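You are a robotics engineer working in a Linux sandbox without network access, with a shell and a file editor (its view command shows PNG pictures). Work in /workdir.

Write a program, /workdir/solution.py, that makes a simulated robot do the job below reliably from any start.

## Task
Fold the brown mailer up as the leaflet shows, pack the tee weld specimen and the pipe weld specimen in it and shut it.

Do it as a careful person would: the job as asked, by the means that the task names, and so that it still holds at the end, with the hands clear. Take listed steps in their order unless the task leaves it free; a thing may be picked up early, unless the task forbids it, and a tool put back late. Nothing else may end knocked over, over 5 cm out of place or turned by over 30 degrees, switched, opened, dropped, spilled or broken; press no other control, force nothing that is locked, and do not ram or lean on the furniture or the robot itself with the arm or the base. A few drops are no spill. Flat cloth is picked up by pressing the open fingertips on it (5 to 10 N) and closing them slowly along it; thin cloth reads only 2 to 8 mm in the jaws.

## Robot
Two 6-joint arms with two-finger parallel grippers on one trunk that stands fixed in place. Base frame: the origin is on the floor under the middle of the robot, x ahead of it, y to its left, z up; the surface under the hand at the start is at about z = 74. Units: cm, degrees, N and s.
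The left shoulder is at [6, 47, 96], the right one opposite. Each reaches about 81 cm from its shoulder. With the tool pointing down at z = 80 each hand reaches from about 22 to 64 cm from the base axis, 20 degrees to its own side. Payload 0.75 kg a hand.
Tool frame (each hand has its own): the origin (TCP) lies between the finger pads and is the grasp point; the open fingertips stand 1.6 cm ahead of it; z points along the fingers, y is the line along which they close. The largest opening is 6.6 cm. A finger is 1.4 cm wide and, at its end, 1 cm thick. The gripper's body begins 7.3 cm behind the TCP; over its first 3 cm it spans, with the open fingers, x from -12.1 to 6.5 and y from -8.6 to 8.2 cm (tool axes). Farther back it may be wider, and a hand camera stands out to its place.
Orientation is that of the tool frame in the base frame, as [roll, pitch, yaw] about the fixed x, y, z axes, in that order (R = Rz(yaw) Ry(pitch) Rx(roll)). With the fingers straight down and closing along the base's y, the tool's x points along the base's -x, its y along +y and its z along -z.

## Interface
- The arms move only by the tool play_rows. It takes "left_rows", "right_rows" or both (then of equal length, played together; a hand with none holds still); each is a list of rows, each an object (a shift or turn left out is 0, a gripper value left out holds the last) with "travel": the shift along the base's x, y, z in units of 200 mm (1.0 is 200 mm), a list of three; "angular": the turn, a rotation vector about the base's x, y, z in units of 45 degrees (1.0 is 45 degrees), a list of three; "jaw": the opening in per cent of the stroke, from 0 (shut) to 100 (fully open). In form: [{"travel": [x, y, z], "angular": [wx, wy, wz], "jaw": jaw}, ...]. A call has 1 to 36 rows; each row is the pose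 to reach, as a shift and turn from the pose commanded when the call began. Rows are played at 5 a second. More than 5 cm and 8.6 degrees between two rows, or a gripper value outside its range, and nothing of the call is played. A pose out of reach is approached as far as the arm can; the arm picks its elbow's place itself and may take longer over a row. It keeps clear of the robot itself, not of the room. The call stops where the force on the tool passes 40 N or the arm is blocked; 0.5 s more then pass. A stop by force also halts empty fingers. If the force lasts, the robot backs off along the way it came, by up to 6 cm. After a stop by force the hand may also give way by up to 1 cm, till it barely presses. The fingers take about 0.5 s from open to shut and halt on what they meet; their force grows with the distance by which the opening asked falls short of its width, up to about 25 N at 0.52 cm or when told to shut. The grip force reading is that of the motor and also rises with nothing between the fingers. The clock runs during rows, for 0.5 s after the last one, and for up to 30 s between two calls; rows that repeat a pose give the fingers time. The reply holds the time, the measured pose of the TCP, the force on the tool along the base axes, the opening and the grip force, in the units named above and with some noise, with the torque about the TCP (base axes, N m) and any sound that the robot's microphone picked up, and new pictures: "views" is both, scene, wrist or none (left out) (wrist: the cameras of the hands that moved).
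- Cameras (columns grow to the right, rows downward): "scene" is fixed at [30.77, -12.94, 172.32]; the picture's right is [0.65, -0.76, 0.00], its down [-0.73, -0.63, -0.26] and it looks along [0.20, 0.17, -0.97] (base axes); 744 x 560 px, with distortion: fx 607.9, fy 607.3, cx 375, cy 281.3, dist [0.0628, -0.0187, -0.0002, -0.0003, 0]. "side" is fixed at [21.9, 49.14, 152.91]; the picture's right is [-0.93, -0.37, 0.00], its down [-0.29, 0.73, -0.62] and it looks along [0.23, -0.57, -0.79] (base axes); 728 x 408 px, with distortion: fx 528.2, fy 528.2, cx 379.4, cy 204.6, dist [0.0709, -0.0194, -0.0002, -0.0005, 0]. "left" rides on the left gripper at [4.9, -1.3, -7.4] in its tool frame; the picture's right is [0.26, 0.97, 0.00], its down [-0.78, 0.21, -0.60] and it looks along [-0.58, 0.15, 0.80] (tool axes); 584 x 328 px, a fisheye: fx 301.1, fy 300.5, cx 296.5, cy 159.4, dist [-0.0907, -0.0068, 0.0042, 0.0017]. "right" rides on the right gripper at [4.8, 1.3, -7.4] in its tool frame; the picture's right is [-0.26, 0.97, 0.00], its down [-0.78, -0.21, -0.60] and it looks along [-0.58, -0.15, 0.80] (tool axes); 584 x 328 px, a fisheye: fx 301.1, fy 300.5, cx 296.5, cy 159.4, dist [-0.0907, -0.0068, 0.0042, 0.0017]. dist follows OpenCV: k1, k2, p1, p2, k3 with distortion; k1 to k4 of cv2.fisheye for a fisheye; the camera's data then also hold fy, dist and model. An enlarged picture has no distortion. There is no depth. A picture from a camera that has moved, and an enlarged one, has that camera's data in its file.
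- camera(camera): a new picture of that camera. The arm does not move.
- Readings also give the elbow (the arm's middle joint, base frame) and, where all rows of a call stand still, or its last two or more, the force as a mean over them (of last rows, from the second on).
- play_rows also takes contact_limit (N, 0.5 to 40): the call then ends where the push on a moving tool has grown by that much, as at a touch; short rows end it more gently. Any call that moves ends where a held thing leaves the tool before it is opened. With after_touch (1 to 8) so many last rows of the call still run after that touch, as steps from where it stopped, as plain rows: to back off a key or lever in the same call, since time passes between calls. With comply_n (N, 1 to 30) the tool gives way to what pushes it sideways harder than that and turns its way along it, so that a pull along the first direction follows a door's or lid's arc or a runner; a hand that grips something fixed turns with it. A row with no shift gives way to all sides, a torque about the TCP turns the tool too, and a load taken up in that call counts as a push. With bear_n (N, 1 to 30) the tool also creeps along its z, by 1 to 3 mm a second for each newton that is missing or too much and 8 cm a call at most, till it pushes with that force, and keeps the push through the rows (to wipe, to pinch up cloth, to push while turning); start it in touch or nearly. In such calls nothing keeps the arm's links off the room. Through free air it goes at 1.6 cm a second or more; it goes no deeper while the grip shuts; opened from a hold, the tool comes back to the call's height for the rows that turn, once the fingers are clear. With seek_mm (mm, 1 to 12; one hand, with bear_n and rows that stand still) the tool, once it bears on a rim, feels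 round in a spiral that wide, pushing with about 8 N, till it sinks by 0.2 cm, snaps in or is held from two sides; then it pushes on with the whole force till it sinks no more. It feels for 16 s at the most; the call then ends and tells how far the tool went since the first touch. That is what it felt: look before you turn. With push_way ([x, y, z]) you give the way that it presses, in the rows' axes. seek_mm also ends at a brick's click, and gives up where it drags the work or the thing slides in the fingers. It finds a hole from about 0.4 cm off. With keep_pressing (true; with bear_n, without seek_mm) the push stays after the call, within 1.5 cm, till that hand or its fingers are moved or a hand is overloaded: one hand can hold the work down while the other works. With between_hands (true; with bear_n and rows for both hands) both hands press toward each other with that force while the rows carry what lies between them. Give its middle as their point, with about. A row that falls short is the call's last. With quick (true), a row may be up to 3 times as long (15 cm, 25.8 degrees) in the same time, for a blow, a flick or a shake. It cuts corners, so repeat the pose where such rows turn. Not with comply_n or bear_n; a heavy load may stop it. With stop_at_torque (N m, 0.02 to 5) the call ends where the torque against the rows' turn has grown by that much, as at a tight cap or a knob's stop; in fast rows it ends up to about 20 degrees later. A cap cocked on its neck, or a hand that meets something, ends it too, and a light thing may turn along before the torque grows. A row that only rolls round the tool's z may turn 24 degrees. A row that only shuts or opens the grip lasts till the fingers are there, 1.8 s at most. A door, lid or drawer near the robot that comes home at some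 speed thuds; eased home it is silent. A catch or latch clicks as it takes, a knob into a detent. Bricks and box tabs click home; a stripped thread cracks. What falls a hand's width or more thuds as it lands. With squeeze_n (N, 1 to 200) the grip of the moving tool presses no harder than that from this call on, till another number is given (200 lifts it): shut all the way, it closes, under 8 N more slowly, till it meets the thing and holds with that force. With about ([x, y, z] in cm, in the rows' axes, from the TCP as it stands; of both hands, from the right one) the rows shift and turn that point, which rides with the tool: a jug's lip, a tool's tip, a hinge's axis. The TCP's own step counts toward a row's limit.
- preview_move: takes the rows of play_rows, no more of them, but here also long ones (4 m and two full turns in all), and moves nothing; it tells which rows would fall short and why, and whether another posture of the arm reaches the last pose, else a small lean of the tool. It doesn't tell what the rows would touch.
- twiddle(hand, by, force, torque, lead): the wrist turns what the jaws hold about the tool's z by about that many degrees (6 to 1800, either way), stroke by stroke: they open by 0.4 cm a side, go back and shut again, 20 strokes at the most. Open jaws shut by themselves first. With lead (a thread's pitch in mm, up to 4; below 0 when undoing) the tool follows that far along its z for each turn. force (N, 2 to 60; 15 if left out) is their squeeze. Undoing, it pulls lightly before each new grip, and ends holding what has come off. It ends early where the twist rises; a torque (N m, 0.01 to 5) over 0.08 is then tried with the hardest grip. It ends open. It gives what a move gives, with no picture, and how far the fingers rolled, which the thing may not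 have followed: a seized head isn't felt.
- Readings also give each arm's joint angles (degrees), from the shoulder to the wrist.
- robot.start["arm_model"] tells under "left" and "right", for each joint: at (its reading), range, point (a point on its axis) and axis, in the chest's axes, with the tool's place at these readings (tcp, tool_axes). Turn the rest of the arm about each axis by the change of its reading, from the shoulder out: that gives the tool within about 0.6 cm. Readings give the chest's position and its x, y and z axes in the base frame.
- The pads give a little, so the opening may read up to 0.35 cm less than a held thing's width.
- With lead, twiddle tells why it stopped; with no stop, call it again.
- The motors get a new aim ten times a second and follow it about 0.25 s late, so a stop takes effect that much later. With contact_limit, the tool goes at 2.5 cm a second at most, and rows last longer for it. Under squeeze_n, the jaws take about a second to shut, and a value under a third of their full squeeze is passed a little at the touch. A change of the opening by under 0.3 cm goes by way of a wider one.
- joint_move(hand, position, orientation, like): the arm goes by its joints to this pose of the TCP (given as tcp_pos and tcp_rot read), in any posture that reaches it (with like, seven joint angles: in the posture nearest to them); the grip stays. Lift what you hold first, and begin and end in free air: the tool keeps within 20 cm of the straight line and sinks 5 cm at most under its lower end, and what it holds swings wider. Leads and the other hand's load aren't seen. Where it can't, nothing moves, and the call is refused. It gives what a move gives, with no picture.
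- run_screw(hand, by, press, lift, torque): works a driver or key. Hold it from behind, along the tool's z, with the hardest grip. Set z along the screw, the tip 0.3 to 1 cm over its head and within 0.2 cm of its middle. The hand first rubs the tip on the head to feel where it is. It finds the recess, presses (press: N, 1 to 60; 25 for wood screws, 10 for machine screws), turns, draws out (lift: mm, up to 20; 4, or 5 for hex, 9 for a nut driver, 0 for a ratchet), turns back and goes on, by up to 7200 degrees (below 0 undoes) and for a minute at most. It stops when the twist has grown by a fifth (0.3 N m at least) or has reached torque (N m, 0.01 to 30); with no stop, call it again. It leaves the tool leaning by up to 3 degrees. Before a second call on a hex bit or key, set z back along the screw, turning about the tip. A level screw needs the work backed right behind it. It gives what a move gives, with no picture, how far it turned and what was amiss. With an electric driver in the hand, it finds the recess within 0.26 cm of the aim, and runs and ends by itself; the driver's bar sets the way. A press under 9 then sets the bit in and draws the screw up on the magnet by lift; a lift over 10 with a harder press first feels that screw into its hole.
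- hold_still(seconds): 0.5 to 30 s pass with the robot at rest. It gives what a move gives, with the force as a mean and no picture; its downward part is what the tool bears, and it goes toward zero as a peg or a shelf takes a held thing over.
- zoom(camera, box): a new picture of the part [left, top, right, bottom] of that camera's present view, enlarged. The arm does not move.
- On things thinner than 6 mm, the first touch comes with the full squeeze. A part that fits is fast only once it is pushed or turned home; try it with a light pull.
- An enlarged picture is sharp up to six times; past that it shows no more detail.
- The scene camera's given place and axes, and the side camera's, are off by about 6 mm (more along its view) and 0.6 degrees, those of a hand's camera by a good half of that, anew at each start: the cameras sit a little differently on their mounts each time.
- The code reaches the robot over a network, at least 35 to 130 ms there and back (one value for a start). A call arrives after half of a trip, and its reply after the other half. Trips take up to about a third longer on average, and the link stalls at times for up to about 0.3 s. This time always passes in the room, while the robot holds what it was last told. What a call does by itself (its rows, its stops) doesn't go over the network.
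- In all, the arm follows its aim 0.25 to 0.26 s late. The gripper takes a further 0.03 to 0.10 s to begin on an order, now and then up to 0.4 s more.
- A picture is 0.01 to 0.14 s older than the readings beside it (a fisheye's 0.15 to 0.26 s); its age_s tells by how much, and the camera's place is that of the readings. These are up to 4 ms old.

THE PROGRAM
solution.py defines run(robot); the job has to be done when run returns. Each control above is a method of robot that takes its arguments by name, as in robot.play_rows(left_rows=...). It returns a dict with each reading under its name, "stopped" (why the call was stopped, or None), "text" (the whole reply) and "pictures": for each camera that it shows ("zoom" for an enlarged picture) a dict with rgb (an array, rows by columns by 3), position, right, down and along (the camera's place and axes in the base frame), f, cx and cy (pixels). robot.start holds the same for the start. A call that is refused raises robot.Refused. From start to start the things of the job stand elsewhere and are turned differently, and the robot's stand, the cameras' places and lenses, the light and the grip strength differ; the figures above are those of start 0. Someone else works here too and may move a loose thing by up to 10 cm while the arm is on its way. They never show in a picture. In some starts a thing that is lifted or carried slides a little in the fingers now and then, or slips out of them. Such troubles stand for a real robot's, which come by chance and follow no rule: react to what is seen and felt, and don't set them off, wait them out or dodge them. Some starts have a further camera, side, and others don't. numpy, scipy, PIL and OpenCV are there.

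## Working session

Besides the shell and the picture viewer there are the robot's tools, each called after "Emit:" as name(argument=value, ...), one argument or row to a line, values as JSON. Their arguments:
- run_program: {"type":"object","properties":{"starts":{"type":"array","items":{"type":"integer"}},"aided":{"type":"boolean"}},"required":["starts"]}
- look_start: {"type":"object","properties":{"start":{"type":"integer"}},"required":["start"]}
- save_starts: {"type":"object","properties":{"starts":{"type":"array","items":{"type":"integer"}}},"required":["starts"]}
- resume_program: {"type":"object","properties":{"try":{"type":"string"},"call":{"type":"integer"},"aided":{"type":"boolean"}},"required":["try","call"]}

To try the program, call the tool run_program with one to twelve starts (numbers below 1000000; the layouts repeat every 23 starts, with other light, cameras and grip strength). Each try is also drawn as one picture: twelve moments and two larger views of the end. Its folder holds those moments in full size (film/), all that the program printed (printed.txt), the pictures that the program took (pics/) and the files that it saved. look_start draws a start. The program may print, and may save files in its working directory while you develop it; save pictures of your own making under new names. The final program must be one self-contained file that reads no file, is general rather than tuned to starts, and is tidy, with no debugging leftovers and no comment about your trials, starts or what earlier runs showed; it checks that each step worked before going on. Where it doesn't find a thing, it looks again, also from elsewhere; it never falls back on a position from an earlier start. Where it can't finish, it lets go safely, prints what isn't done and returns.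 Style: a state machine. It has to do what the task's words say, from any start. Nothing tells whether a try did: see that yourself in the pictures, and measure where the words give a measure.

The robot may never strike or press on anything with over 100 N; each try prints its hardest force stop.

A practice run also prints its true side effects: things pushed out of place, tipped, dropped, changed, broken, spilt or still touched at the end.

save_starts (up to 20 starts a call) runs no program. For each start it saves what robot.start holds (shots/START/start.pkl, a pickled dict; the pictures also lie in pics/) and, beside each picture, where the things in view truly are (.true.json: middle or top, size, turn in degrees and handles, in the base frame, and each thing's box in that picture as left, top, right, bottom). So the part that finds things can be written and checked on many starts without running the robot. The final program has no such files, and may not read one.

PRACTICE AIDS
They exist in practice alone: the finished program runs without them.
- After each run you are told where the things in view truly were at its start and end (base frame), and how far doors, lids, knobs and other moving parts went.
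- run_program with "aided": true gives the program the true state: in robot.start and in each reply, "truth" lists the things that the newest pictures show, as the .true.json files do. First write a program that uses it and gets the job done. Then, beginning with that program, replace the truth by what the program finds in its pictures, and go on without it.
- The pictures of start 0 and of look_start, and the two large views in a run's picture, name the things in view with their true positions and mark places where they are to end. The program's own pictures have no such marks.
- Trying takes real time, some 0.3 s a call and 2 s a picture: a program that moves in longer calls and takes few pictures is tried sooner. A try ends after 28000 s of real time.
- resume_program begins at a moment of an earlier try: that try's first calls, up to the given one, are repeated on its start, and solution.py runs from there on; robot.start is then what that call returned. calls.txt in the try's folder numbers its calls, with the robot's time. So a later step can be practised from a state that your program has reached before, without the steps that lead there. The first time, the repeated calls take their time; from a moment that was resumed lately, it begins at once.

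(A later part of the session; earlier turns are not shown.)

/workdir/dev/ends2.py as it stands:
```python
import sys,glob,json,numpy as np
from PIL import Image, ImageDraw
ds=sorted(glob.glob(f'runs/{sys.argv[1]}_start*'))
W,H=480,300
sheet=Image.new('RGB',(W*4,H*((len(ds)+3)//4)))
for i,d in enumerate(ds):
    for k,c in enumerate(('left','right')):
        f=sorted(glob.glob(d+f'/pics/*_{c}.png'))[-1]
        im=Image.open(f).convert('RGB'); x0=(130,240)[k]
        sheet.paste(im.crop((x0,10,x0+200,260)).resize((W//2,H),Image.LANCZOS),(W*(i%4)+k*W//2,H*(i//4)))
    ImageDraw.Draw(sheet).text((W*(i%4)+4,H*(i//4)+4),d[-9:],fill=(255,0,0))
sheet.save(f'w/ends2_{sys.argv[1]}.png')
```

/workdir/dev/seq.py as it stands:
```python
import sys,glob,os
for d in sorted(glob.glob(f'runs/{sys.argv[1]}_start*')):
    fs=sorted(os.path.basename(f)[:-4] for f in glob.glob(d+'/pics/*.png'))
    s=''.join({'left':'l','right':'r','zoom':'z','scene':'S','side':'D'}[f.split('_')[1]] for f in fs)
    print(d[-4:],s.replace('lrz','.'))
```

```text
truly, parts that move: brown mailer left front ear turns from 90 (shut) to 0 (open) degrees: -0 at the start, -34.4 to 149.5 on the way, 89.4 at the end; brown mailer left outer wall turns from 90 (shut) to 0 (open) degrees: -0 at the start, -0.1 to 90.2 on the way, 89.5 at the end; brown mailer left wall top turns from 90 (shut) to 0 (open) degrees: -0 at the start, -0.9 to 98.1 on the way, 85.2 at the end; brown mailer left inner wall turns from 90 (shut) to 0 (open) degrees: -0 at the start, -0 to 110.6 on the way, 94.1 at the end; brown mailer right back ear turns from 90 (shut) to 0 (open) degrees: 0 at the start, -27 to 141.1 on the way, 89.5 at the end; brown mailer back wall turns from 90 (shut) to 0 (open) degrees: -0 at the start, -0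 to 147.5 on the way, 91.1 at the end; brown mailer left back ear turns from 90 (shut) to 0 (open) degrees: 0 at the start, -27 to 143 on the way, 89.5 at the end; brown mailer right lid wing turns from 90 (shut) to 0 (open) degrees: 0 at the start, -15.5 to 150.9 on the way, 89 at the end

start 1051: the program ran to its end; ended at 1000 s after 469 calls; force stops 0; side effects: none; picture: runs/098_start1051/film.png
truly, at the start (base frame, cm): brown mailer middle [31.3, 6.4, 74.1], turned -100.0 degrees; tee weld specimen middle [47.8, -19.8, 74.8], turned 165.0 degrees; brown mailer inside top [31.7, 6.3, 74.3], turned -100.0 degrees; pipe weld specimen middle [54.7, 38.2, 74.8], turned 22.0 degrees; brown mailer right back ear middle [37.1, -6.0, 74.1], turned to 0.0 degrees (shut 90.0, open 0.0); brown mailer right outer wall middle [29.1, -5.7, 74.1], turned to -0.0 degrees (shut 90.0, open 0.0); brown mailer right wall top middle [28.5, -8.9, 74.1], turned to -0.0 degrees (shut 90.0, open 0.0); brown mailer right inner wall middle [28.0, -12.1, 74.1], turned to -0.0 degrees (shut 90.0, open 0.0); brown mailer right lid wing middle [45.3, -6.6, 74.1], turned to 0.0 degrees (shut 90.0, open 0.0); brown mailer back wall middle [39.3, 5.0, 74.1], turned to -0.0 degrees (shut 90.0, open 0.0); brown mailer right front ear middle [21.5, -3.3, 74.1], turned to -0.0 degrees (shut 90.0, open 0.0); brown mailer left wall top middle [34.0, 21.8, 74.1], turned to -0.0 degrees (shut 90.0, open 0.0); brown mailer left outer wall middle [33.4, 18.5, 74.1], turned to -0.0 degrees (shut 90.0, open 0.0); brown mailer lid middle [47.1, 3.6, 74.1], turned to -0.0 degrees (shut 90.0, open 0.0); brown mailer left inner wall middle [34.6, 24.9, 74.1], turned to -0.0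 degrees (shut 90.0, open 0.0); brown mailer left back ear middle [41.1, 16.1, 74.1], turned to 0.0 degrees (shut 90.0, open 0.0)
truly, at the end (base frame, cm): brown mailer middle [38.2, 0.5, 74.1], turned -92.0 degrees; tee weld specimen middle [37.7, -2.7, 75.1], turned -2.0 degrees; brown mailer inside top [38.6, 0.5, 74.3], turned -92.0 degrees; pipe weld specimen middle [37.2, 3.8, 75.1], turned -10.0 degrees; brown mailer left wall top middle [38.6, 9.5, 80.1], turned to 81.9 degrees (shut 90.0, open 0.0); brown mailer right wall top middle [37.8, -8.5, 80.1], turned to 82.5 degrees (shut 90.0, open 0.0); brown mailer left front ear middle [35.6, 9.6, 77.0], turned to 89.4 degrees (shut 90.0, open 0.0); brown mailer right front ear middle [34.9, -8.4, 77.0], turned to 89.4 degrees (shut 90.0, open 0.0); brown mailer left outer wall middle [38.6, 9.8, 77.1], turned to 89.6 degrees (shut 90.0, open 0.0); brown mailer right outer wall middle [37.8, -8.8, 77.1], turned to 89.6 degrees (shut 90.0, open 0.0); brown mailer left inner wall middle [38.6, 9.1, 77.3], turned to 97.3 degrees (shut 90.0, open 0.0); brown mailer right lid wing middle [38.0, -7.7, 77.7], turned to 89.0 degrees (shut 90.0, open 0.0); brown mailer right inner wall middle [37.8, -8.1, 77.3], turned to 96.7 degrees (shut 90.0, open 0.0); brown mailer left lid wing middle [38.6, 8.5, 77.7], turned to 95.4 degrees (shut 90.0, open 0.0); brown mailer right back ear middle [40.7, -8.6, 76.9], turned to 89.5 degrees (shut 90.0, open 0.0); brown mailer left back ear middle [41.4, 9.4, 76.9], turned to 89.5 degrees (shut 90.0, open 0.0)
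truly, parts that move: brown mailer right back ear turns from 90 (shut) to 0 (open) degrees: 0 at the start, -22.1 to 145.8 on the way, 89.5 at the end; brown mailer right outer wall turns from 90 (shut) to 0 (open) degrees: -0 at the start, -0.1 to 90.2 on the way, 89.6 at the end; brown mailer right wall top turns from 90 (shut) to 0 (open) degrees: -0 at the start, -0.1 to 97.9 on the way, 82.5 at the end; brown mailer right inner wall turns from 90 (shut) to 0 (open) degrees: -0 at the start, -0 to 110.1 on the way, 96.7 at the end; brown mailer right lid wing turns from 90 (shut) to 0 (open) degrees: 0 at the start, -16.4 to 149.8 on the way, 89 at the end; brown mailer back wall turns from 90 (shut) to 0 (open) degrees: -0 at the start, -0 to 145.8 on the way, 91.2 at the end; brown mailer right front ear turns from 90 (shut) to 0 (open) degrees: -0 at the start, -49.5 to 152 on the way, 89.4 at the end; brown mailer left wall top turns from 90 (shut) to 0 (open) degrees: -0 at the start, -0.8 to 98.1 on the way, 81.9 at the end

start 1052: the program ran to its end; ended at 1020 s after 481 calls; force stops 0; side effects: none; picture: runs/098_start1052/film.png
truly, at the start (base frame, cm): brown mailer middle [32.0, 1.5, 74.1], turned -92.0 degrees; tee weld specimen middle [46.1, -19.8, 74.8], turned 7.0 degrees; brown mailer inside top [32.4, 1.4, 74.3], turned -92.0 degrees; pipe weld specimen middle [53.6, 18.7, 74.8], turned -102.0 degrees; brown mailer left back ear middle [40.3, 12.4, 74.1], turned to 0.0 degrees (shut 90.0, open 0.0); brown mailer left wall top middle [32.5, 17.0, 74.1], turned to -0.0 degrees (shut 90.0, open 0.0); brown mailer left outer wall middle [32.4, 13.8, 74.1], turned to -0.0 degrees (shut 90.0, open 0.0); brown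 mailer left inner wall middle [32.7, 20.2, 74.1], turned to -0.0 degrees (shut 90.0, open 0.0); brown mailer right back ear middle [39.6, -10.1, 74.1], turned to 0.0 degrees (shut 90.0, open 0.0); brown mailer right inner wall middle [31.3, -17.3, 74.1], turned to -0.0 degrees (shut 90.0, open 0.0); brown mailer right lid wing middle [47.7, -9.4, 74.1], turned to 0.0 degrees (shut 90.0, open 0.0); brown mailer right wall top middle [31.5, -14.1, 74.1], turned to -0.0 degrees (shut 90.0, open 0.0); brown mailer left lid wing middle [48.4, 11.2, 74.1], turned to 0.0 degrees (shut 90.0, open 0.0); brown mailer right outer wall middle [31.6, -10.8, 74.1], turned to -0.0 degrees (shut 90.0, open 0.0); brown mailer left front ear middle [24.4, 13.0, 74.1], turned to -0.0 degrees (shut 90.0, open 0.0); brown mailer back wall middle [40.1, 1.2, 74.1], turned to -0.0 degrees (shut 90.0, open 0.0)
truly, at the end (base frame, cm): brown mailer middle [36.8, 0.1, 74.1], turned -89.0 degrees; tee weld specimen middle [36.2, -3.4, 75.1], turned -180.0 degrees; brown mailer inside top [37.2, 0.1, 74.3], turned -89.0 degrees; pipe weld specimen middle [35.8, 3.5, 75.1], turned -118.0 degrees; brown mailer left wall top middle [36.7, 9.1, 80.1], turned to 81.6 degrees (shut 90.0, open 0.0); brown mailer right wall top middle [37.0, -8.9, 80.1], turned to 82.5 degrees (shut 90.0, open 0.0); brown mailer left front ear middle [33.7, 9.0, 77.0], turned to 89.4 degrees (shut 90.0, open 0.0); brown mailer left outer wall middle [36.7, 9.4, 77.1], turned to 89.6 degrees (shut 90.0, open 0.0); brown mailer left inner wall middle [36.7, 8.7, 77.3], turned to 97.6 degrees (shut 90.0, open 0.0); brown mailer left lid wing middle [36.8, 8.2, 77.7], turned to 92.5 degrees (shut 90.0, open 0.0);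 brown mailer right front ear middle [34.0, -9.0, 77.0], turned to 89.4 degrees (shut 90.0, open 0.0); brown mailer right outer wall middle [37.0, -9.3, 77.1], turned to 89.6 degrees (shut 90.0, open 0.0); brown mailer left back ear middle [39.5, 9.1, 76.9], turned to 89.5 degrees (shut 90.0, open 0.0); brown mailer right inner wall middle [36.9, -8.6, 77.3], turned to 96.7 degrees (shut 90.0, open 0.0); brown mailer right lid wing middle [37.1, -7.8, 77.7], turned to 99.6 degrees (shut 90.0, open 0.0); brown mailer right back ear middle [39.8, -8.9, 76.9], turned to 89.5 degrees (shut 90.0, open 0.0)
truly, parts that move: brown mailer left back ear turns from 90 (shut) to 0 (open) degrees: 0 at the start, -29.1 to 143.1 on the way, 89.5 at the end; brown mailer left wall top turns from 90 (shut) to 0 (open) degrees: -0 at the start, -0.7 to 98.9 on the way, 81.6 at the end; brown mailer left outer wall turns from 90 (shut) to 0 (open) degrees: -0 at the start, -0.1 to 90.4 on the way, 89.6 at the end; brown mailer left inner wall turns from 90 (shut) to 0 (open) degrees: -0 at the start, -0 to 110.2 on the way, 97.6 at the end; brown mailer right back ear turns from 90 (shut) to 0 (open) degrees: 0 at the start, -29.1 to 145.8 on the way, 89.5 at the end; brown mailer right inner wall turns from 90 (shut) to 0 (open) degrees: -0 at the start, -0 to 110.6 on the way, 96.7 at the end; brown mailer right lid wing turns from 90 (shut) to 0 (open) degrees: 0 at the start, -15.5 to 168.6 on the way, 99.6 at the end; brown mailer right wall top turns from 90 (shut) to 0 (open) degrees: -0 at the start, -0 to 99.1 on the way, 82.5 at the end

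start 1053: the program ran to its end; ended at 1109 s after 518 calls; force stops 0; side effects: none; picture: runs/098_start1053/film.png
truly, at the start (base frame, cm): brown mailer middle [37.6, -4.7, 74.1], turned -118.0 degrees; tee weld specimen middle [63.3, -26.2, 74.8], turned -124.0 degrees; brown mailer inside top [38.0, -4.9, 74.3], turned -118.0 degrees; pipe weld specimen middle [61.0, 14.7, 74.8], turned -105.0 degrees; monitor power key middle [54.2, -74.4, 102.2], slid to -0.0 (shut 0.0, open 0.2); teaching monitor middle [37.7, -101.5, 121.9], turned to 0.0 degrees (shut -8.0, open 3.0); screen lift column middle [46.3, -104.7, 93.3], slid to -0.0 (shut -5.0, open 15.0)
truly, at the end (base frame, cm): brown mailer middle [36.9, 0.3, 74.1], turned -91.0 degrees; tee weld specimen middle [36.3, -3.0, 75.1], turned 179.0 degrees; brown mailer inside top [37.3, 0.3, 74.3], turned -91.0 degrees; pipe weld specimen middle [35.6, 3.8, 75.1], turned -120.0 degrees; brown mailer left wall top middle [37.1, 9.4, 80.1], turned to 82.0 degrees (shut 90.0, open 0.0); brown mailer right wall top middle [36.7, -8.7, 80.1], turned to 82.7 degrees (shut 90.0, open 0.0); brown mailer left front ear middle [34.1, 9.4, 77.0], turned to 89.4 degrees (shut 90.0, open 0.0); brown mailer left outer wall middle [37.1, 9.7, 77.1], turned to 89.6 degrees (shut 90.0, open 0.0); brown mailer left inner wall middle [37.1, 9.0, 77.3], turned to 97.2 degrees (shut 90.0, open 0.0); brown mailer left lid wing middle [37.2, 8.4, 77.7], turned to 92.9 degrees (shut 90.0, open 0.0); brown mailer right front ear middle [33.7, -8.6, 77.0], turned to 89.4 degrees (shut 90.0, open 0.0); brown mailer right outer wall middle [36.7, -9.0, 77.1], turned to 89.6 degrees (shut 90.0,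 open 0.0); brown mailer right inner wall middle [36.7, -8.3, 77.3], turned to 96.5 degrees (shut 90.0, open 0.0); brown mailer right lid wing middle [36.8, -7.9, 77.7], turned to 90.4 degrees (shut 90.0, open 0.0); brown mailer left back ear middle [39.9, 9.3, 76.9], turned to 89.5 degrees (shut 90.0, open 0.0); brown mailer right back ear middle [39.5, -8.7, 76.9], turned to 89.5 degrees (shut 90.0, open 0.0)
truly, parts that move: monitor power key slides from 0 (shut) to 2 (open) mm: -0 at the start, -0 to -0 on the way, -0 at the end; teaching monitor turns from -8 (shut) to 3 (open) degrees: 0 at the start, 0 to 0 on the way, 0 at the end; screen lift column slides from -50 (shut) to 150 (open) mm: -0 at the start, -0 to -0 on the way, -0 at the end; brown mailer left front ear turns from 90 (shut) to 0 (open) degrees: -0 at the start, -41.6 to 148.2 on the way, 89.4 at the end; brown mailer left inner wall turns from 90 (shut) to 0 (open) degrees: -0 at the start, -0 to 110.2 on the way, 97.2 at the end; brown mailer left wall top turns from 90 (shut) to 0 (open) degrees: -0 at the start, -0.7 to 98.5 on the way, 82 at the end; brown mailer left outer wall turns from 90 (shut) to 0 (open) degrees: -0 at the start, -0.1 to 90 on the way, 89.6 at the end; brown mailer front wall turns from 90 (shut) to 0 (open) degrees: 0 at the start, 0 to 151.8 on the way, 89.2 at the end

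start 1054: the program ran to its end; ended at 1075 s after 511 calls; force stops 0; side effects: none; picture: runs/098_start1054/film.png
truly, at the start (base frame, cm): brown mailer middle [30.4, -4.3, 74.1], turned -79.0 degrees; tee weld specimen middle [57.7, -27.1, 74.8], turned 175.0 degrees; brown mailer inside top [30.8, -4.2, 74.3], turned -79.0 degrees; pipe weld specimen middle [58.2, 26.0, 74.8], turned 164.0 degrees; brown mailer left back ear middle [36.1, 8.2, 74.1], turned to 0.0 degrees (shut 90.0, open 0.0); brown mailer left outer wall middle [28.1, 7.8, 74.1], turned to -0.0 degrees (shut 90.0, open 0.0); brown mailer left wall top middle [27.4, 11.0, 74.1], turned to -0.0 degrees (shut 90.0, open 0.0); brown mailer left inner wall middle [26.8, 14.1, 74.1], turned to -0.0 degrees (shut 90.0, open 0.0); brown mailer left lid wing middle [44.2, 8.9, 74.1], turned to 0.0 degrees (shut 90.0, open 0.0); brown mailer back wall middle [38.4, -2.8, 74.1], turned to -0.0 degrees (shut 90.0, open 0.0); brown mailer right inner wall middle [34.0, -22.8, 74.1], turned to -0.0 degrees (shut 90.0, open 0.0); brown mailer right wall top middle [33.4, -19.6, 74.1], turned to -0.0 degrees (shut 90.0, open 0.0); brown mailer left front ear middle [20.5, 5.2, 74.1], turned to -0.0 degrees (shut 90.0, open 0.0); brown mailer right outer wall middle [32.8, -16.4, 74.1], turned to -0.0 degrees (shut 90.0, open 0.0); brown mailer lid middle [46.2, -1.3, 74.1], turned to -0.0 degrees (shut 90.0, open 0.0); brown mailer right back ear middle [40.4, -13.8, 74.1], turned to 0.0 degrees (shut 90.0, open 0.0)
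truly, at the end (base frame, cm): brown mailer middle [38.6, 0.6, 74.1], turned -90.0 degrees; tee weld specimen middle [39.0, -2.6, 75.1], turned 89.0 degrees; brown mailer inside top [39.0, 0.6, 74.3], turned -90.0 degrees; pipe weld specimen middle [37.4, 3.9, 75.1], turned 149.0 degrees; brown mailer left wall top middle [38.6, 9.6, 80.1], turned to 83.5 degrees (shut 90.0, open 0.0); brown mailer right wall top middle [38.6, -8.4, 80.1], turned to 83.0 degrees (shut 90.0, open 0.0); brown mailer left front ear middle [35.7, 9.6, 77.0], turned to 89.4 degrees (shut 90.0, open 0.0); brown mailer left outer wall middle [38.6, 10.0, 77.1], turned to 89.6 degrees (shut 90.0, open 0.0); brown mailer right front ear middle [35.7, -8.4, 77.0], turned to 89.4 degrees (shut 90.0, open 0.0); brown mailer left inner wall middle [38.6, 9.3, 77.3], turned to 95.7 degrees (shut 90.0, open 0.0); brown mailer right outer wall middle [38.6, -8.7, 77.1], turned to 89.6 degrees (shut 90.0, open 0.0); brown mailer left lid wing middle [38.7, 8.6, 77.7], turned to 96.3 degrees (shut 90.0, open 0.0); brown mailer right inner wall middle [38.6, -8.0, 77.3], turned to 96.2 degrees (shut 90.0, open 0.0); brown mailer right lid wing middle [38.7, -7.6, 77.7], turned to 90.2 degrees (shut 90.0, open 0.0); brown mailer left back ear middle [41.4, 9.6, 76.9], turned to 89.5 degrees (shut 90.0, open 0.0); brown mailer right back ear middle [41.4, -8.4, 76.9], turned to 89.5 degrees (shut 90.0, open 0.0)
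truly, parts that move: brown mailer left back ear turns from 90 (shut) to 0 (open) degrees: 0 at the start, -30.1 to 144.3 on the way, 89.5 at the end; brown mailer left outer wall turns from 90 (shut) to 0 (open) degrees: -0 at the start, -0.1 to 90.4 on the way, 89.6 at the end; brown mailer left wall top turns from 90 (shut) to 0 (open) degrees: -0 at the start, -0.8 to 99.2 on the way, 83.5 at the end; brown mailer left inner wall turns from 90 (shut) to 0 (open) degrees: -0 at the start, -0 to 102.8 on the way, 95.7 at the end; brown mailer left lid wing turns from 90 (shut) to 0 (open) degrees: 0 at the start, 0 to 165 on the way, 96.3 at the end; brown mailer back wall turns from 90 (shut) to 0 (open) degrees: -0 at the start, -0 to 148.8 on the way, 91.3 at the end; brown mailer right inner wall turns from 90 (shut) to 0 (open) degrees: -0 at the start, -0 to 110.2 on the way, 96.2 at the end; brown mailer right wall top turns from 90 (shut) to 0 (open) degrees: -0 at the start, -0 to 99.1 on the way, 83 at the end

start 1055: the program ran to its end; ended at 1016 s after 456 calls; force stops 0; side effects: none; picture: runs/098_start1055/film.png
truly, at the start (base frame, cm): brown mailer middle [33.4, -0.6, 74.1], turned -79.0 degrees; tee weld specimen middle [50.9, -30.0, 74.8], turned -18.0 degrees; brown mailer inside top [33.8, -0.5, 74.3], turned -79.0 degrees; pipe weld specimen middle [54.5, 23.5, 74.8], turned 116.0 degrees; brown mailer right outer wall middle [35.8, -12.6, 74.1], turned to -0.0 degrees (shut 90.0, open 0.0); brown mailer right front ear middle [27.8, -13.2, 74.1], turned to -0.0 degrees (shut 90.0, open 0.0); brown mailer right wall top middle [36.5, -15.9, 74.1], turned to -0.0 degrees (shut 90.0, open 0.0); brown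 mailer right inner wall middle [37.1, -19.0, 74.1], turned to -0.0 degrees (shut 90.0, open 0.0); brown mailer right back ear middle [43.4, -10.0, 74.1], turned to 0.0 degrees (shut 90.0, open 0.0); brown mailer front wall middle [25.5, -2.2, 74.1], turned to 0.0 degrees (shut 90.0, open 0.0); brown mailer back wall middle [41.3, 1.0, 74.1], turned to -0.0 degrees (shut 90.0, open 0.0); brown mailer right lid wing middle [51.2, -7.5, 74.1], turned to 0.0 degrees (shut 90.0, open 0.0); brown mailer lid middle [49.1, 2.6, 74.1], turned to -0.0 degrees (shut 90.0, open 0.0); brown mailer left front ear middle [23.3, 8.9, 74.1], turned to -0.0 degrees (shut 90.0, open 0.0); brown mailer left outer wall middle [30.9, 11.5, 74.1], turned to -0.0 degrees (shut 90.0, open 0.0); brown mailer left back ear middle [38.9, 12.0, 74.1], turned to 0.0 degrees (shut 90.0, open 0.0)
truly, at the end (base frame, cm): brown mailer middle [36.1, 0.6, 74.1], turned -89.0 degrees; tee weld specimen middle [36.0, -2.8, 75.1], turned -179.0 degrees; brown mailer inside top [36.5, 0.6, 74.3], turned -89.0 degrees; pipe weld specimen middle [35.1, 3.9, 75.1], turned 102.0 degrees; brown mailer left wall top middle [35.9, 9.6, 80.1], turned to 82.7 degrees (shut 90.0, open 0.0); brown mailer right wall top middle [36.3, -8.4, 80.1], turned to 84.1 degrees (shut 90.0, open 0.0); brown mailer left front ear middle [32.9, 9.5, 77.0], turned to 89.4 degrees (shut 90.0, open 0.0); brown mailer left outer wall middle [35.9, 9.9, 77.1], turned to 89.6 degrees (shut 90.0, open 0.0); brown mailer left lid wing middle [36.0, 8.8, 77.7], turned to 89.0 degrees (shut 90.0, open 0.0); brown mailer left inner wall middle [35.9, 9.2, 77.3], turned to 96.6 degrees (shut 90.0, open 0.0); brown mailer right front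 ear middle [33.3, -8.5, 77.0], turned to 89.4 degrees (shut 90.0, open 0.0); brown mailer right outer wall middle [36.3, -8.8, 77.1], turned to 89.6 degrees (shut 90.0, open 0.0); brown mailer right inner wall middle [36.3, -8.1, 77.3], turned to 95.2 degrees (shut 90.0, open 0.0); brown mailer left back ear middle [38.7, 9.6, 76.9], turned to 89.5 degrees (shut 90.0, open 0.0); brown mailer right lid wing middle [36.4, -7.4, 77.7], turned to 96.6 degrees (shut 90.0, open 0.0); brown mailer right back ear middle [39.1, -8.4, 76.9], turned to 89.5 degrees (shut 90.0, open 0.0)
truly, parts that move: brown mailer right outer wall turns from 90 (shut) to 0 (open) degrees: -0 at the start, -0.1 to 90.3 on the way, 89.6 at the end; brown mailer right front ear turns from 90 (shut) to 0 (open) degrees: -0 at the start, -47.7 to 151.4 on the way, 89.4 at the end; brown mailer right wall top turns from 90 (shut) to 0 (open) degrees: -0 at the start, -0 to 99 on the way, 84.1 at the end; brown mailer right inner wall turns from 90 (shut) to 0 (open) degrees: -0 at the start, -0.1 to 111.2 on the way, 95.2 at the end; brown mailer right back ear turns from 90 (shut) to 0 (open) degrees: 0 at the start, -36.1 to 144.6 on the way, 89.5 at the end; brown mailer front wall turns from 90 (shut) to 0 (open) degrees: 0 at the start, 0 to 153.4 on the way, 89.2 at the end; brown mailer back wall turns from 90 (shut) to 0 (open) degrees: -0 at the start, -0 to 149.9 on the way, 91.2 at the end; brown mailer right lid wing turns from 90 (shut) to 0 (open) degrees: 0 at the start, -16.5 to 164.2 on the way, 96.6 at the end

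start 1056: the program ran to its end; ended at 1037 s after 488 calls; force stops 0; side effects: none; picture: runs/098_start1056/film.png
truly, at the start (base frame, cm): brown mailer middle [35.1, -12.9, 74.1], turned -73.0 degrees; tee weld specimen middle [52.8, -26.3, 74.8], turned -75.0 degrees; brown mailer inside top [35.5, -12.8, 74.3], turned -73.0 degrees; pipe weld specimen middle [49.8, 17.4, 74.8], turned 12.0 degrees; brown mailer right inner wall middle [40.6, -30.9, 74.1], turned to -0.0 degrees (shut 90.0, open 0.0); brown mailer right wall top middle [39.7, -27.8, 74.1], turned to -0.0 degrees (shut 90.0, open 0.0); brown mailer left inner wall middle [29.7, 5.1, 74.1], turned to -0.0 degrees (shut 90.0, open 0.0); brown mailer left wall top middle [30.6, 2.0, 74.1], turned to -0.0 degrees (shut 90.0, open 0.0); brown mailer right outer wall middle [38.7, -24.7, 74.1], turned to -0.0 degrees (shut 90.0, open 0.0); brown mailer left outer wall middle [31.5, -1.1, 74.1], turned to -0.0 degrees (shut 90.0, open 0.0); brown mailer left back ear middle [39.5, 0.2, 74.1], turned to 0.0 degrees (shut 90.0, open 0.0); brown mailer right back ear middle [46.0, -21.4, 74.1], turned to 0.0 degrees (shut 90.0, open 0.0); brown mailer right front ear middle [30.8, -26.0, 74.1], turned to -0.0 degrees (shut 90.0, open 0.0); brown mailer left lid wing middle [47.5, 1.7, 74.1], turned to 0.0 degrees (shut 90.0, open 0.0); brown mailer left front ear middle [24.2, -4.5, 74.1], turned to -0.0 degrees (shut 90.0, open 0.0); brown mailer right lid wing middle [53.5, -18.1, 74.1], turned to 0.0 degrees (shut 90.0, open 0.0)
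truly, at the end (base frame, cm): brown mailer middle [37.2, 0.7, 74.1], turned -91.0 degrees; tee weld specimen middle [36.8, -2.5, 75.1], turned 179.0 degrees; brown mailer inside top [37.6, 0.7, 74.3], turned -91.0 degrees; pipe weld specimen middle [36.3, 4.2, 75.1], turned -6.0 degrees; brown mailer left wall top middle [37.3, 9.8, 80.1], turned to 83.2 degrees (shut 90.0, open 0.0); brown mailer right wall top middle [37.0, -8.3, 80.1], turned to 83.9 degrees (shut 90.0, open 0.0); brown mailer left front ear middle [34.4, 9.8, 77.0], turned to 89.4 degrees (shut 90.0, open 0.0); brown mailer left outer wall middle [37.3, 10.1, 77.1], turned to 89.6 degrees (shut 90.0, open 0.0); brown mailer right outer wall middle [37.0, -8.6, 77.1], turned to 89.6 degrees (shut 90.0, open 0.0); brown mailer left inner wall middle [37.3, 9.4, 77.3], turned to 96.1 degrees (shut 90.0, open 0.0); brown mailer left lid wing middle [37.4, 8.8, 77.7], turned to 93.4 degrees (shut 90.0, open 0.0); brown mailer right inner wall middle [37.1, -7.9, 77.3], turned to 95.4 degrees (shut 90.0, open 0.0); brown mailer right lid wing middle [37.2, -7.4, 77.7], turned to 90.6 degrees (shut 90.0, open 0.0); brown mailer right back ear middle [39.9, -8.3, 76.9], turned to 89.5 degrees (shut 90.0, open 0.0); brown mailer left back ear middle [40.1, 9.7, 76.9], turned to 89.5 degrees (shut 90.0, open 0.0); brown mailer lid middle [37.2, 0.7, 79.8], turned to 91.4 degrees (shut 90.0, open 0.0)
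truly, parts that move: brown mailer right inner wall turns from 90 (shut) to 0 (open) degrees: -0 at the start, -0 to 100.9 on the way, 95.4 at the end; brown mailer right wall top turns from 90 (shut) to 0 (open) degrees: -0 at the start, -0 to 99.3 on the way, 83.9 at the end; brown mailer left inner wall turns from 90 (shut) to 0 (open) degrees: -0 at the start, -0 to 110.9 on the way, 96.1 at the end; brown mailer left wall top turns from 90 (shut) to 0 (open) degrees: -0 at the start, -0.6 to 98.6 on the way, 83.2 at the end; brown mailer right outer wall turns from 90 (shut) to 0 (open) degrees: -0 at the start, -0.1 to 90.4 on the way, 89.6 at the end; brown mailer left outer wall turns from 90 (shut) to 0 (open) degrees: -0 at the start, -0.1 to 90 on the way, 89.6 at the end; brown mailer left back ear turns from 90 (shut) to 0 (open) degrees: 0 at the start, -27.8 to 142.8 on the way, 89.5 at the end; brown mailer right back ear turns from 90 (shut) to 0 (open) degrees: 0 at the start, -27.8 to 146.8 on the way, 89.5 at the end

start 1057: the program ran to its end; ended at 1079 s after 509 calls; force stops 0; side effects: none; picture: runs/098_start1057/film.png
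truly, at the start (base frame, cm): brown mailer middle [33.3, 7.0, 74.1], turned -60.0 degrees; tee weld specimen middle [58.5, -15.7, 74.8], turned -97.0 degrees; brown mailer inside top [33.6, 7.2, 74.3], turned -60.0 degrees; pipe weld specimen middle [57.7, 33.8, 74.8], turned 127.0 degrees; monitor power key middle [49.2, -64.4, 102.2], slid to -0.0 (shut 0.0, open 0.2); brown mailer left lid wing middle [41.9, 24.1, 74.1], turned to 0.0 degrees (shut 90.0, open 0.0); brown mailer left back ear middle [34.5, 20.8, 74.1], turned to 0.0 degrees (shut 90.0, open 0.0); screen lift column middle [41.3, -94.7, 93.3], slid to -0.0 (shut -5.0, open 15.0); brown mailer tuck flap middle [53.7, 19.0, 74.1], turned to -0.0 degrees (shut 90.0, open 0.0); brown mailer lid middle [47.1, 15.2, 74.1], turned to -0.0 degrees (shut 90.0, open 0.0); brown mailer left inner wall middle [23.8, 23.2, 74.1], turned to -0.0 degrees (shut 90.0, open 0.0); brown mailer left wall top middle [25.4, 20.5, 74.1], turned to -0.0 degrees (shut 90.0, open 0.0); brown mailer left outer wall middle [27.1, 17.6, 74.1], turned to -0.0 degrees (shut 90.0, open 0.0); teaching monitor middle [32.7, -91.5, 121.9], turned to 0.0 degrees (shut -8.0, open 3.0); brown mailer back wall middle [40.3, 11.1, 74.1], turned to -0.0 degrees (shut 90.0, open 0.0); brown mailer left front ear middle [20.7, 12.7, 74.1], turned to -0.0 degrees (shut 90.0, open 0.0)
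truly, at the end (base frame, cm): brown mailer middle [36.2, -0.1, 74.1], turned -90.0 degrees; tee weld specimen middle [35.4, -3.5, 75.1], turned -178.0 degrees; brown mailer inside top [36.6, -0.1, 74.3], turned -90.0 degrees; pipe weld specimen middle [34.7, 3.3, 75.1], turned 100.0 degrees; brown mailer left wall top middle [36.1, 8.9, 80.1], turned to 82.1 degrees (shut 90.0, open 0.0); brown mailer right wall top middle [36.2, -9.2, 80.1], turned to 83.2 degrees (shut 90.0, open 0.0); brown mailer left front ear middle [33.2, 8.9, 77.0], turned to 89.4 degrees (shut 90.0, open 0.0); brown mailer left outer wall middle [36.1, 9.2, 77.1], turned to 89.6 degrees (shut 90.0, open 0.0); brown mailer right front ear middle [33.3, -9.2, 77.0], turned to 89.4 degrees (shut 90.0, open 0.0); brown mailer left lid wing middle [36.2, 8.1, 77.7], turned to 89.1 degrees (shut 90.0, open 0.0); brown mailer left inner wall middle [36.1, 8.5, 77.3], turned to 97.2 degrees (shut 90.0, open 0.0); brown mailer right outer wall middle [36.2, -9.5, 77.1], turned to 89.6 degrees (shut 90.0, open 0.0); brown mailer right inner wall middle [36.2, -8.8, 77.3], turned to 96.0 degrees (shut 90.0, open 0.0); brown mailer right lid wing middle [36.3, -8.1, 77.7], turned to 95.5 degrees (shut 90.0, open 0.0); brown mailer left back ear middle [39.0, 8.9, 76.9], turned to 89.5 degrees (shut 90.0, open 0.0); brown mailer right back ear middle [39.1, -9.1, 76.9], turned to 89.5 degrees (shut 90.0, open 0.0)
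truly, parts that move: monitor power key slides from 0 (shut) to 2 (open) mm: -0 at the start, -0 to -0 on the way, -0 at the end; brown mailer left lid wing turns from 90 (shut) to 0 (open) degrees: 0 at the start, 0 to 157.4 on the way, 89.1 at the end; brown mailer left back ear turns from 90 (shut) to 0 (open) degrees: 0 at the start, -28.6 to 145.8 on the way, 89.5 at the end; screen lift column slides from -50 (shut) to 150 (open) mm: -0 at the start, -0 to -0 on the way, -0 at the end; brown mailer tuck flap turns from 90 (shut) to 0 (open) degrees: -0 at the start, -0.4 to 113.8 on the way, 88.1 at the end; brown mailer lid turns from 90 (shut) to 0 (open) degrees: -0 at the start, -0.2 to 91.5 on the way, 91.4 at the end; brown mailer left inner wall turns from 90 (shut) to 0 (open) degrees: -0 at the start, -0 to 110.6 on the way, 97.2 at the end; brown mailer left wall top turns from 90 (shut) to 0 (open) degrees: -0 at the start, -0.6 to 99.3 on the way, 82.1 at the end

start 1058: the program ran to its end; ended at 1150 s after 534 calls; force stops 0; side effects: none; picture: runs/098_start1058/film.png
truly, at the start (base frame, cm): brown mailer middle [35.8, 0.3, 74.1], turned -89.0 degrees; tee weld specimen middle [47.6, -25.2, 74.8], turned -33.0 degrees; brown mailer inside top [36.2, 0.3, 74.3], turned -89.0 degrees; pipe weld specimen middle [61.1, 22.3, 74.8], turned 99.0 degrees; brown mailer right inner wall middle [36.2, -18.5, 74.1], turned to 0.0 degrees (shut 90.0, open 0.0); brown mailer right wall top middle [36.1, -15.3, 74.1], turned to -0.0 degrees (shut 90.0, open 0.0); brown mailer right outer wall middle [36.1, -12.0, 74.1], turned to -0.0 degrees (shut 90.0, open 0.0); brown mailer right back ear middle [44.0, -10.8,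 74.1], turned to 0.0 degrees (shut 90.0, open 0.0); brown mailer right front ear middle [28.1, -11.1, 74.1], turned to -0.0 degrees (shut 90.0, open 0.0); brown mailer right lid wing middle [52.1, -9.8, 74.1], turned to 0.0 degrees (shut 90.0, open 0.0); brown mailer back wall middle [44.0, 0.4, 74.1], turned to -0.0 degrees (shut 90.0, open 0.0); brown mailer front wall middle [27.8, 0.1, 74.1], turned to -0.0 degrees (shut 90.0, open 0.0); brown mailer lid middle [51.9, 0.6, 74.1], turned to -0.0 degrees (shut 90.0, open 0.0); brown mailer tuck flap middle [59.5, 0.7, 74.1], turned to -0.0 degrees (shut 90.0, open 0.0); brown mailer left back ear middle [43.6, 11.7, 74.1], turned to 0.0 degrees (shut 90.0, open 0.0); brown mailer left front ear middle [27.7, 11.3, 74.1], turned to -0.0 degrees (shut 90.0, open 0.0)
truly, at the end (base frame, cm): brown mailer middle [36.5, 0.2, 74.1], turned -87.0 degrees; tee weld specimen middle [36.4, -3.0, 75.1], turned -177.0 degrees; brown mailer inside top [36.9, 0.2, 74.3], turned -87.0 degrees; pipe weld specimen middle [35.5, 3.3, 75.1], turned 86.0 degrees; brown mailer left wall top middle [36.1, 9.2, 80.1], turned to 84.2 degrees (shut 90.0, open 0.0); brown mailer right wall top middle [37.0, -8.8, 80.1], turned to 83.9 degrees (shut 90.0, open 0.0); brown mailer left front ear middle [33.2, 9.1, 77.0], turned to 89.4 degrees (shut 90.0, open 0.0); brown mailer left outer wall middle [36.1, 9.5, 77.1], turned to 89.6 degrees (shut 90.0, open 0.0); brown mailer left inner wall middle [36.1, 8.8, 77.3], turned to 95.0 degrees (shut 90.0, open 0.0); brown mailer left lid wing middle [36.3, 8.2, 77.7], turned to 96.4 degrees (shut 90.0, open 0.0); brown mailer right front ear middle [34.0, -8.9, 77.0], turned to 89.4 degrees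 (shut 90.0, open 0.0); brown mailer left back ear middle [38.9, 9.3, 76.9], turned to 89.5 degrees (shut 90.0, open 0.0); brown mailer right outer wall middle [37.0, -9.1, 77.1], turned to 89.6 degrees (shut 90.0, open 0.0); brown mailer right lid wing middle [37.0, -8.0, 77.7], turned to 89.7 degrees (shut 90.0, open 0.0); brown mailer right inner wall middle [36.9, -8.4, 77.3], turned to 95.4 degrees (shut 90.0, open 0.0); brown mailer right back ear middle [39.8, -8.7, 76.9], turned to 89.5 degrees (shut 90.0, open 0.0)
truly, parts that move: brown mailer right inner wall turns from 90 (shut) to 0 (open) degrees: 0 at the start, 0 to 110.4 on the way, 95.4 at the end; brown mailer right wall top turns from 90 (shut) to 0 (open) degrees: -0 at the start, -0 to 99.3 on the way, 83.9 at the end; brown mailer right outer wall turns from 90 (shut) to 0 (open) degrees: -0 at the start, -0.1 to 90.4 on the way, 89.6 at the end; brown mailer right back ear turns from 90 (shut) to 0 (open) degrees: 0 at the start, -27.9 to 149.4 on the way, 89.5 at the end; brown mailer right front ear turns from 90 (shut) to 0 (open) degrees: -0 at the start, -46.1 to 145.4 on the way, 89.4 at the end; brown mailer right lid wing turns from 90 (shut) to 0 (open) degrees: 0 at the start, -16 to 152.3 on the way, 89.7 at the end; brown mailer back wall turns from 90 (shut) to 0 (open) degrees: -0 at the start, -0 to 148.2 on the way, 91.2 at the end; brown mailer front wall turns from 90 (shut) to 0 (open) degrees: -0 at the start, -0 to 153 on the way, 89.2 at the end

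start 1059: the program ran to its end; ended at 1118 s after 542 calls; force stops 1, the hardest at 41 N; side effects: none; picture: runs/098_start1059/film.png
truly, at the start (base frame, cm): brown mailer middle [26.6, -9.1, 74.1], turned -60.0 degrees; tee weld specimen middle [42.5, -25.8, 74.8], turned -11.0 degrees; brown mailer inside top [26.9, -8.9, 74.3], turned -60.0 degrees; pipe weld specimen middle [40.9, 13.0, 74.8], turned -51.0 degrees; brown mailer right inner wall middle [36.0, -25.3, 74.1], turned to -0.0 degrees (shut 90.0, open 0.0); brown mailer right wall top middle [34.4, -22.5, 74.1], turned to -0.0 degrees (shut 90.0, open 0.0); brown mailer left lid wing middle [35.2, 8.0, 74.1], turned to 0.0 degrees (shut 90.0, open 0.0); brown mailer right outer wall middle [32.8, -19.7, 74.1], turned to -0.0 degrees (shut 90.0, open 0.0); brown mailer left back ear middle [27.8, 4.7, 74.1], turned to 0.0 degrees (shut 90.0, open 0.0); brown mailer right back ear middle [39.1, -14.7, 74.1], turned to 0.0 degrees (shut 90.0, open 0.0); brown mailer lid middle [40.4, -1.0, 74.1], turned to -0.0 degrees (shut 90.0, open 0.0); brown mailer right front ear middle [25.4, -22.8, 74.1], turned to -0.0 degrees (shut 90.0, open 0.0); brown mailer back wall middle [33.6, -5.0, 74.1], turned to -0.0 degrees (shut 90.0, open 0.0); brown mailer tuck flap middle [46.9, 2.9, 74.1], turned to -0.0 degrees (shut 90.0, open 0.0); brown mailer left outer wall middle [20.4, 1.6, 74.1], turned to -0.0 degrees (shut 90.0, open 0.0); brown mailer left wall top middle [18.7, 4.4, 74.1], turned to -0.0 degrees (shut 90.0, open 0.0)
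truly, at the end (base frame, cm): brown mailer middle [38.1, 0.5, 74.1], turned -89.0 degrees; tee weld specimen middle [37.6, -2.9, 75.1], turned -180.0 degrees; brown mailer inside top [38.5, 0.5, 74.3], turned -89.0 degrees; pipe weld specimen middle [37.2, 3.9, 75.1], turned -65.0 degrees; brown mailer left wall top middle [37.9, 9.5, 80.1], turned to 83.1 degrees (shut 90.0, open 0.0); brown mailer right wall top middle [38.3, -8.5, 80.1], turned to 83.0 degrees (shut 90.0, open 0.0); brown mailer left front ear middle [35.0, 9.5, 77.0], turned to 89.4 degrees (shut 90.0, open 0.0); brown mailer left outer wall middle [37.9, 9.9, 77.1], turned to 89.6 degrees (shut 90.0, open 0.0); brown mailer right front ear middle [35.4, -8.6, 77.0], turned to 89.4 degrees (shut 90.0, open 0.0); brown mailer left inner wall middle [37.9, 9.2, 77.3], turned to 96.2 degrees (shut 90.0, open 0.0); brown mailer right outer wall middle [38.3, -8.8, 77.1], turned to 89.6 degrees (shut 90.0, open 0.0); brown mailer left lid wing middle [38.1, 8.5, 77.7], turned to 94.9 degrees (shut 90.0, open 0.0); brown mailer right inner wall middle [38.3, -8.1, 77.3], turned to 96.3 degrees (shut 90.0, open 0.0); brown mailer right lid wing middle [38.4, -7.3, 77.7], turned to 99.6 degrees (shut 90.0, open 0.0); brown mailer left back ear middle [40.8, 9.6, 76.9], turned to 89.5 degrees (shut 90.0, open 0.0); brown mailer right back ear middle [41.2, -8.4, 76.9], turned to 89.5 degrees (shut 90.0, open 0.0)
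truly, parts that move: brown mailer right inner wall turns from 90 (shut) to 0 (open) degrees: -0 at the start, -0.2 to 111.2 on the way, 96.3 at the end; brown mailer right wall top turns from 90 (shut) to 0 (open) degrees: -0 at the start, -0.2 to 98.4 on the way, 83 at the end; brown mailer left lid wing turns from 90 (shut) to 0 (open) degrees: 0 at the start, 0 to 160.8 on the way, 94.9 at the end; brown mailer right outer wall turns from 90 (shut) to 0 (open) degrees: -0 at the start, -0.1 to 90.4 on the way, 89.6 at the end; brown mailer left back ear turns from 90 (shut) to 0 (open) degrees: 0 at the start, -29.2 to 146.5 on the way, 89.5 at the end; brown mailer right back ear turns from 90 (shut) to 0 (open) degrees: 0 at the start, -29.2 to 147 on the way, 89.5 at the end; brown mailer lid turns from 90 (shut) to 0 (open) degrees: -0 at the start, -0.2 to 91.6 on the way, 91.6 at the end; brown mailer right front ear turns from 90 (shut) to 0 (open) degrees: -0 at the start, -49 to 150 on the way, 89.4 at the end
```

```bash
cd /workdir; for d in runs/098_start*; do echo "$d: $(cat $d/printed.txt)"; done; python3 dev/ends2.py 098; python3 dev/seq.py 098; grep joint_move runs/098_start1059/calls.txt; cmp solution.py w/solution_097.py && cmp solution.py runs/098_start1059/solution.py && echo same; grep -n -i -E "open\(|pickle|truth|import os|print\(" solution.py; grep -n "#" solution.py | cut -c1-170
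```

```text
runs/098_start1048: 
runs/098_start1049: 
runs/098_start1050: 
runs/098_start1051: 
runs/098_start1052: 
runs/098_start1053: 
runs/098_start1054: 
runs/098_start1055: 
runs/098_start1056: 
runs/098_start1057: 
runs/098_start1058: 
runs/098_start1059: 
1048 lrSDSzllllllllllrrrrrrrrrrzSzzzll.............rrr.lll......
1049 lrSDSzllllllllllrrrrrrrrrrzSzzrrll.............rrr.lll......
1050 lrSDSzllllllllllrrrrrrrrrrzSzzrr............rrr.lll......
1051 lrSDSzllllllllllrrrrrrrrrrzSzzrr............rrr.lll.....
1052 lrSDSzllllllllllrrrrrrrrrrzSzzrrll...........rrr.lll.....
1053 lrSDSzllllllllllrrrrrrrrrrzSzzrrll.............rrr.lll......
1054 lrSDSzllllllllllrrrrrrrrrrzSzzll.............rrr.lll.....
1055 lrSDSzllllllllllrrrrrrrrrrzSzz...........rrr.lll......
1056 lrSDSzllllllllllrrrrrrrrrrzSzzll............rrr.lll......
1057 lrSDSzllllllllllrrrrrrrrrrzSzzrr.............rrr.lll......
1058 lrSDSzllllllllllrrrrrrrrrrzSzzll............rrrr.rz.rrr.lll.....
1059 lrSDSzllllllllllrrrrrrrrrrzSzzrrll....zz...........rrr.lll.....
1 2.1 s joint_move
2 3.6 s joint_move
162 247.8 s joint_move
163 248.5 s joint_move
same
2141:        print('Stopped: %s. Not done: %s.' % (trouble, ', '.join(job.to_do)))
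21:# ---------------------------------------------------------------- geometry
131:# ---------------------------------------------------------------- the mailer's blank
132:# Box frame: origin on the table under the floor's middle, x along the floor's long side, y toward the lid.
228:# ---------------------------------------------------------------- arms
229:# A hand's pose is (tip, R): the point between the fingers' ends and the tool's axes, both as they truly are.
264:        self.offset = np.zeros(6)                   # true minus read joint angles
265:        self.mount = np.zeros(6)                    # error of the hand camera's place, tool axes
266:        self.way = np.zeros(6)                      # the way each joint last turned
267:        self.trim = np.zeros(6)                     # what the servo model leaves over, here and now
369:        self.moved = []                             # the arms that moved last
519:# ---------------------------------------------------------------- seeing the flat blank
534:    if np.mean((raw[..., 1] > 248) & (yellow > 0.5)) > 0.01:            # overexposed card is pale yellow
662:# ---------------------------------------------------------------- calibration of the arms on the flat blank
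728:# ---------------------------------------------------------------- room to move in
782:# ---------------------------------------------------------------- seeing the mailer while it is being folded
784:CREASES = NAMES                                     # the floor's angle is its tip about its back edge
967:# ---------------------------------------------------------------- the specimens and the table
992:# how dark the shade round its foot is, how bright its top may be, its radius with that shade, and a sure match
1107:# ---------------------------------------------------------------- moving about the mailer and looking at it
1121:        self.box = None                             # the mailer as last seen, or as expected since
1122:        self.scene = None                           # the scene camera, once it has been set against the arms
1156:    # ------------------------------------------------------------ free air
1229:    # ------------------------------------------------------------ looking
1312:# ---------------------------------------------------------------- folding
1326:    # ------------------------------------------------------------ from flat to the first grip
1433:        lead = max(np.interp(self.box.x, (29.5, 31.5), (84, 72)) - wall, 0)        # steeper near the trunk
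1450:    # ------------------------------------------------------------ front and back walls
1544:    # ------------------------------------------------------------ ears and sides
1667:    # ------------------------------------------------------------ wings, tuck flap and lid
1787:        self.go(arm, on_lid(97, 16, OPEN), on_lid(97, 16, 2.5), speed=4, hold=4)       # sets the front wall upright
1794:# lid, tuck flap, the rear finger's room over the lid, and how far the hand leads against the card's spring
1797:# lid, the fingers' lean and their opening
1801:# ---------------------------------------------------------------- handling the specimens
1812:        self.unseen = []                            # places where a hand's camera has failed to show a specimen
1813:        self.brought = set()                        # the specimens that have been carried toward the mailer
1969:# ---------------------------------------------------------------- the state machine
1980:        self.troubled = False                       # whether the last attempt was cut short
```

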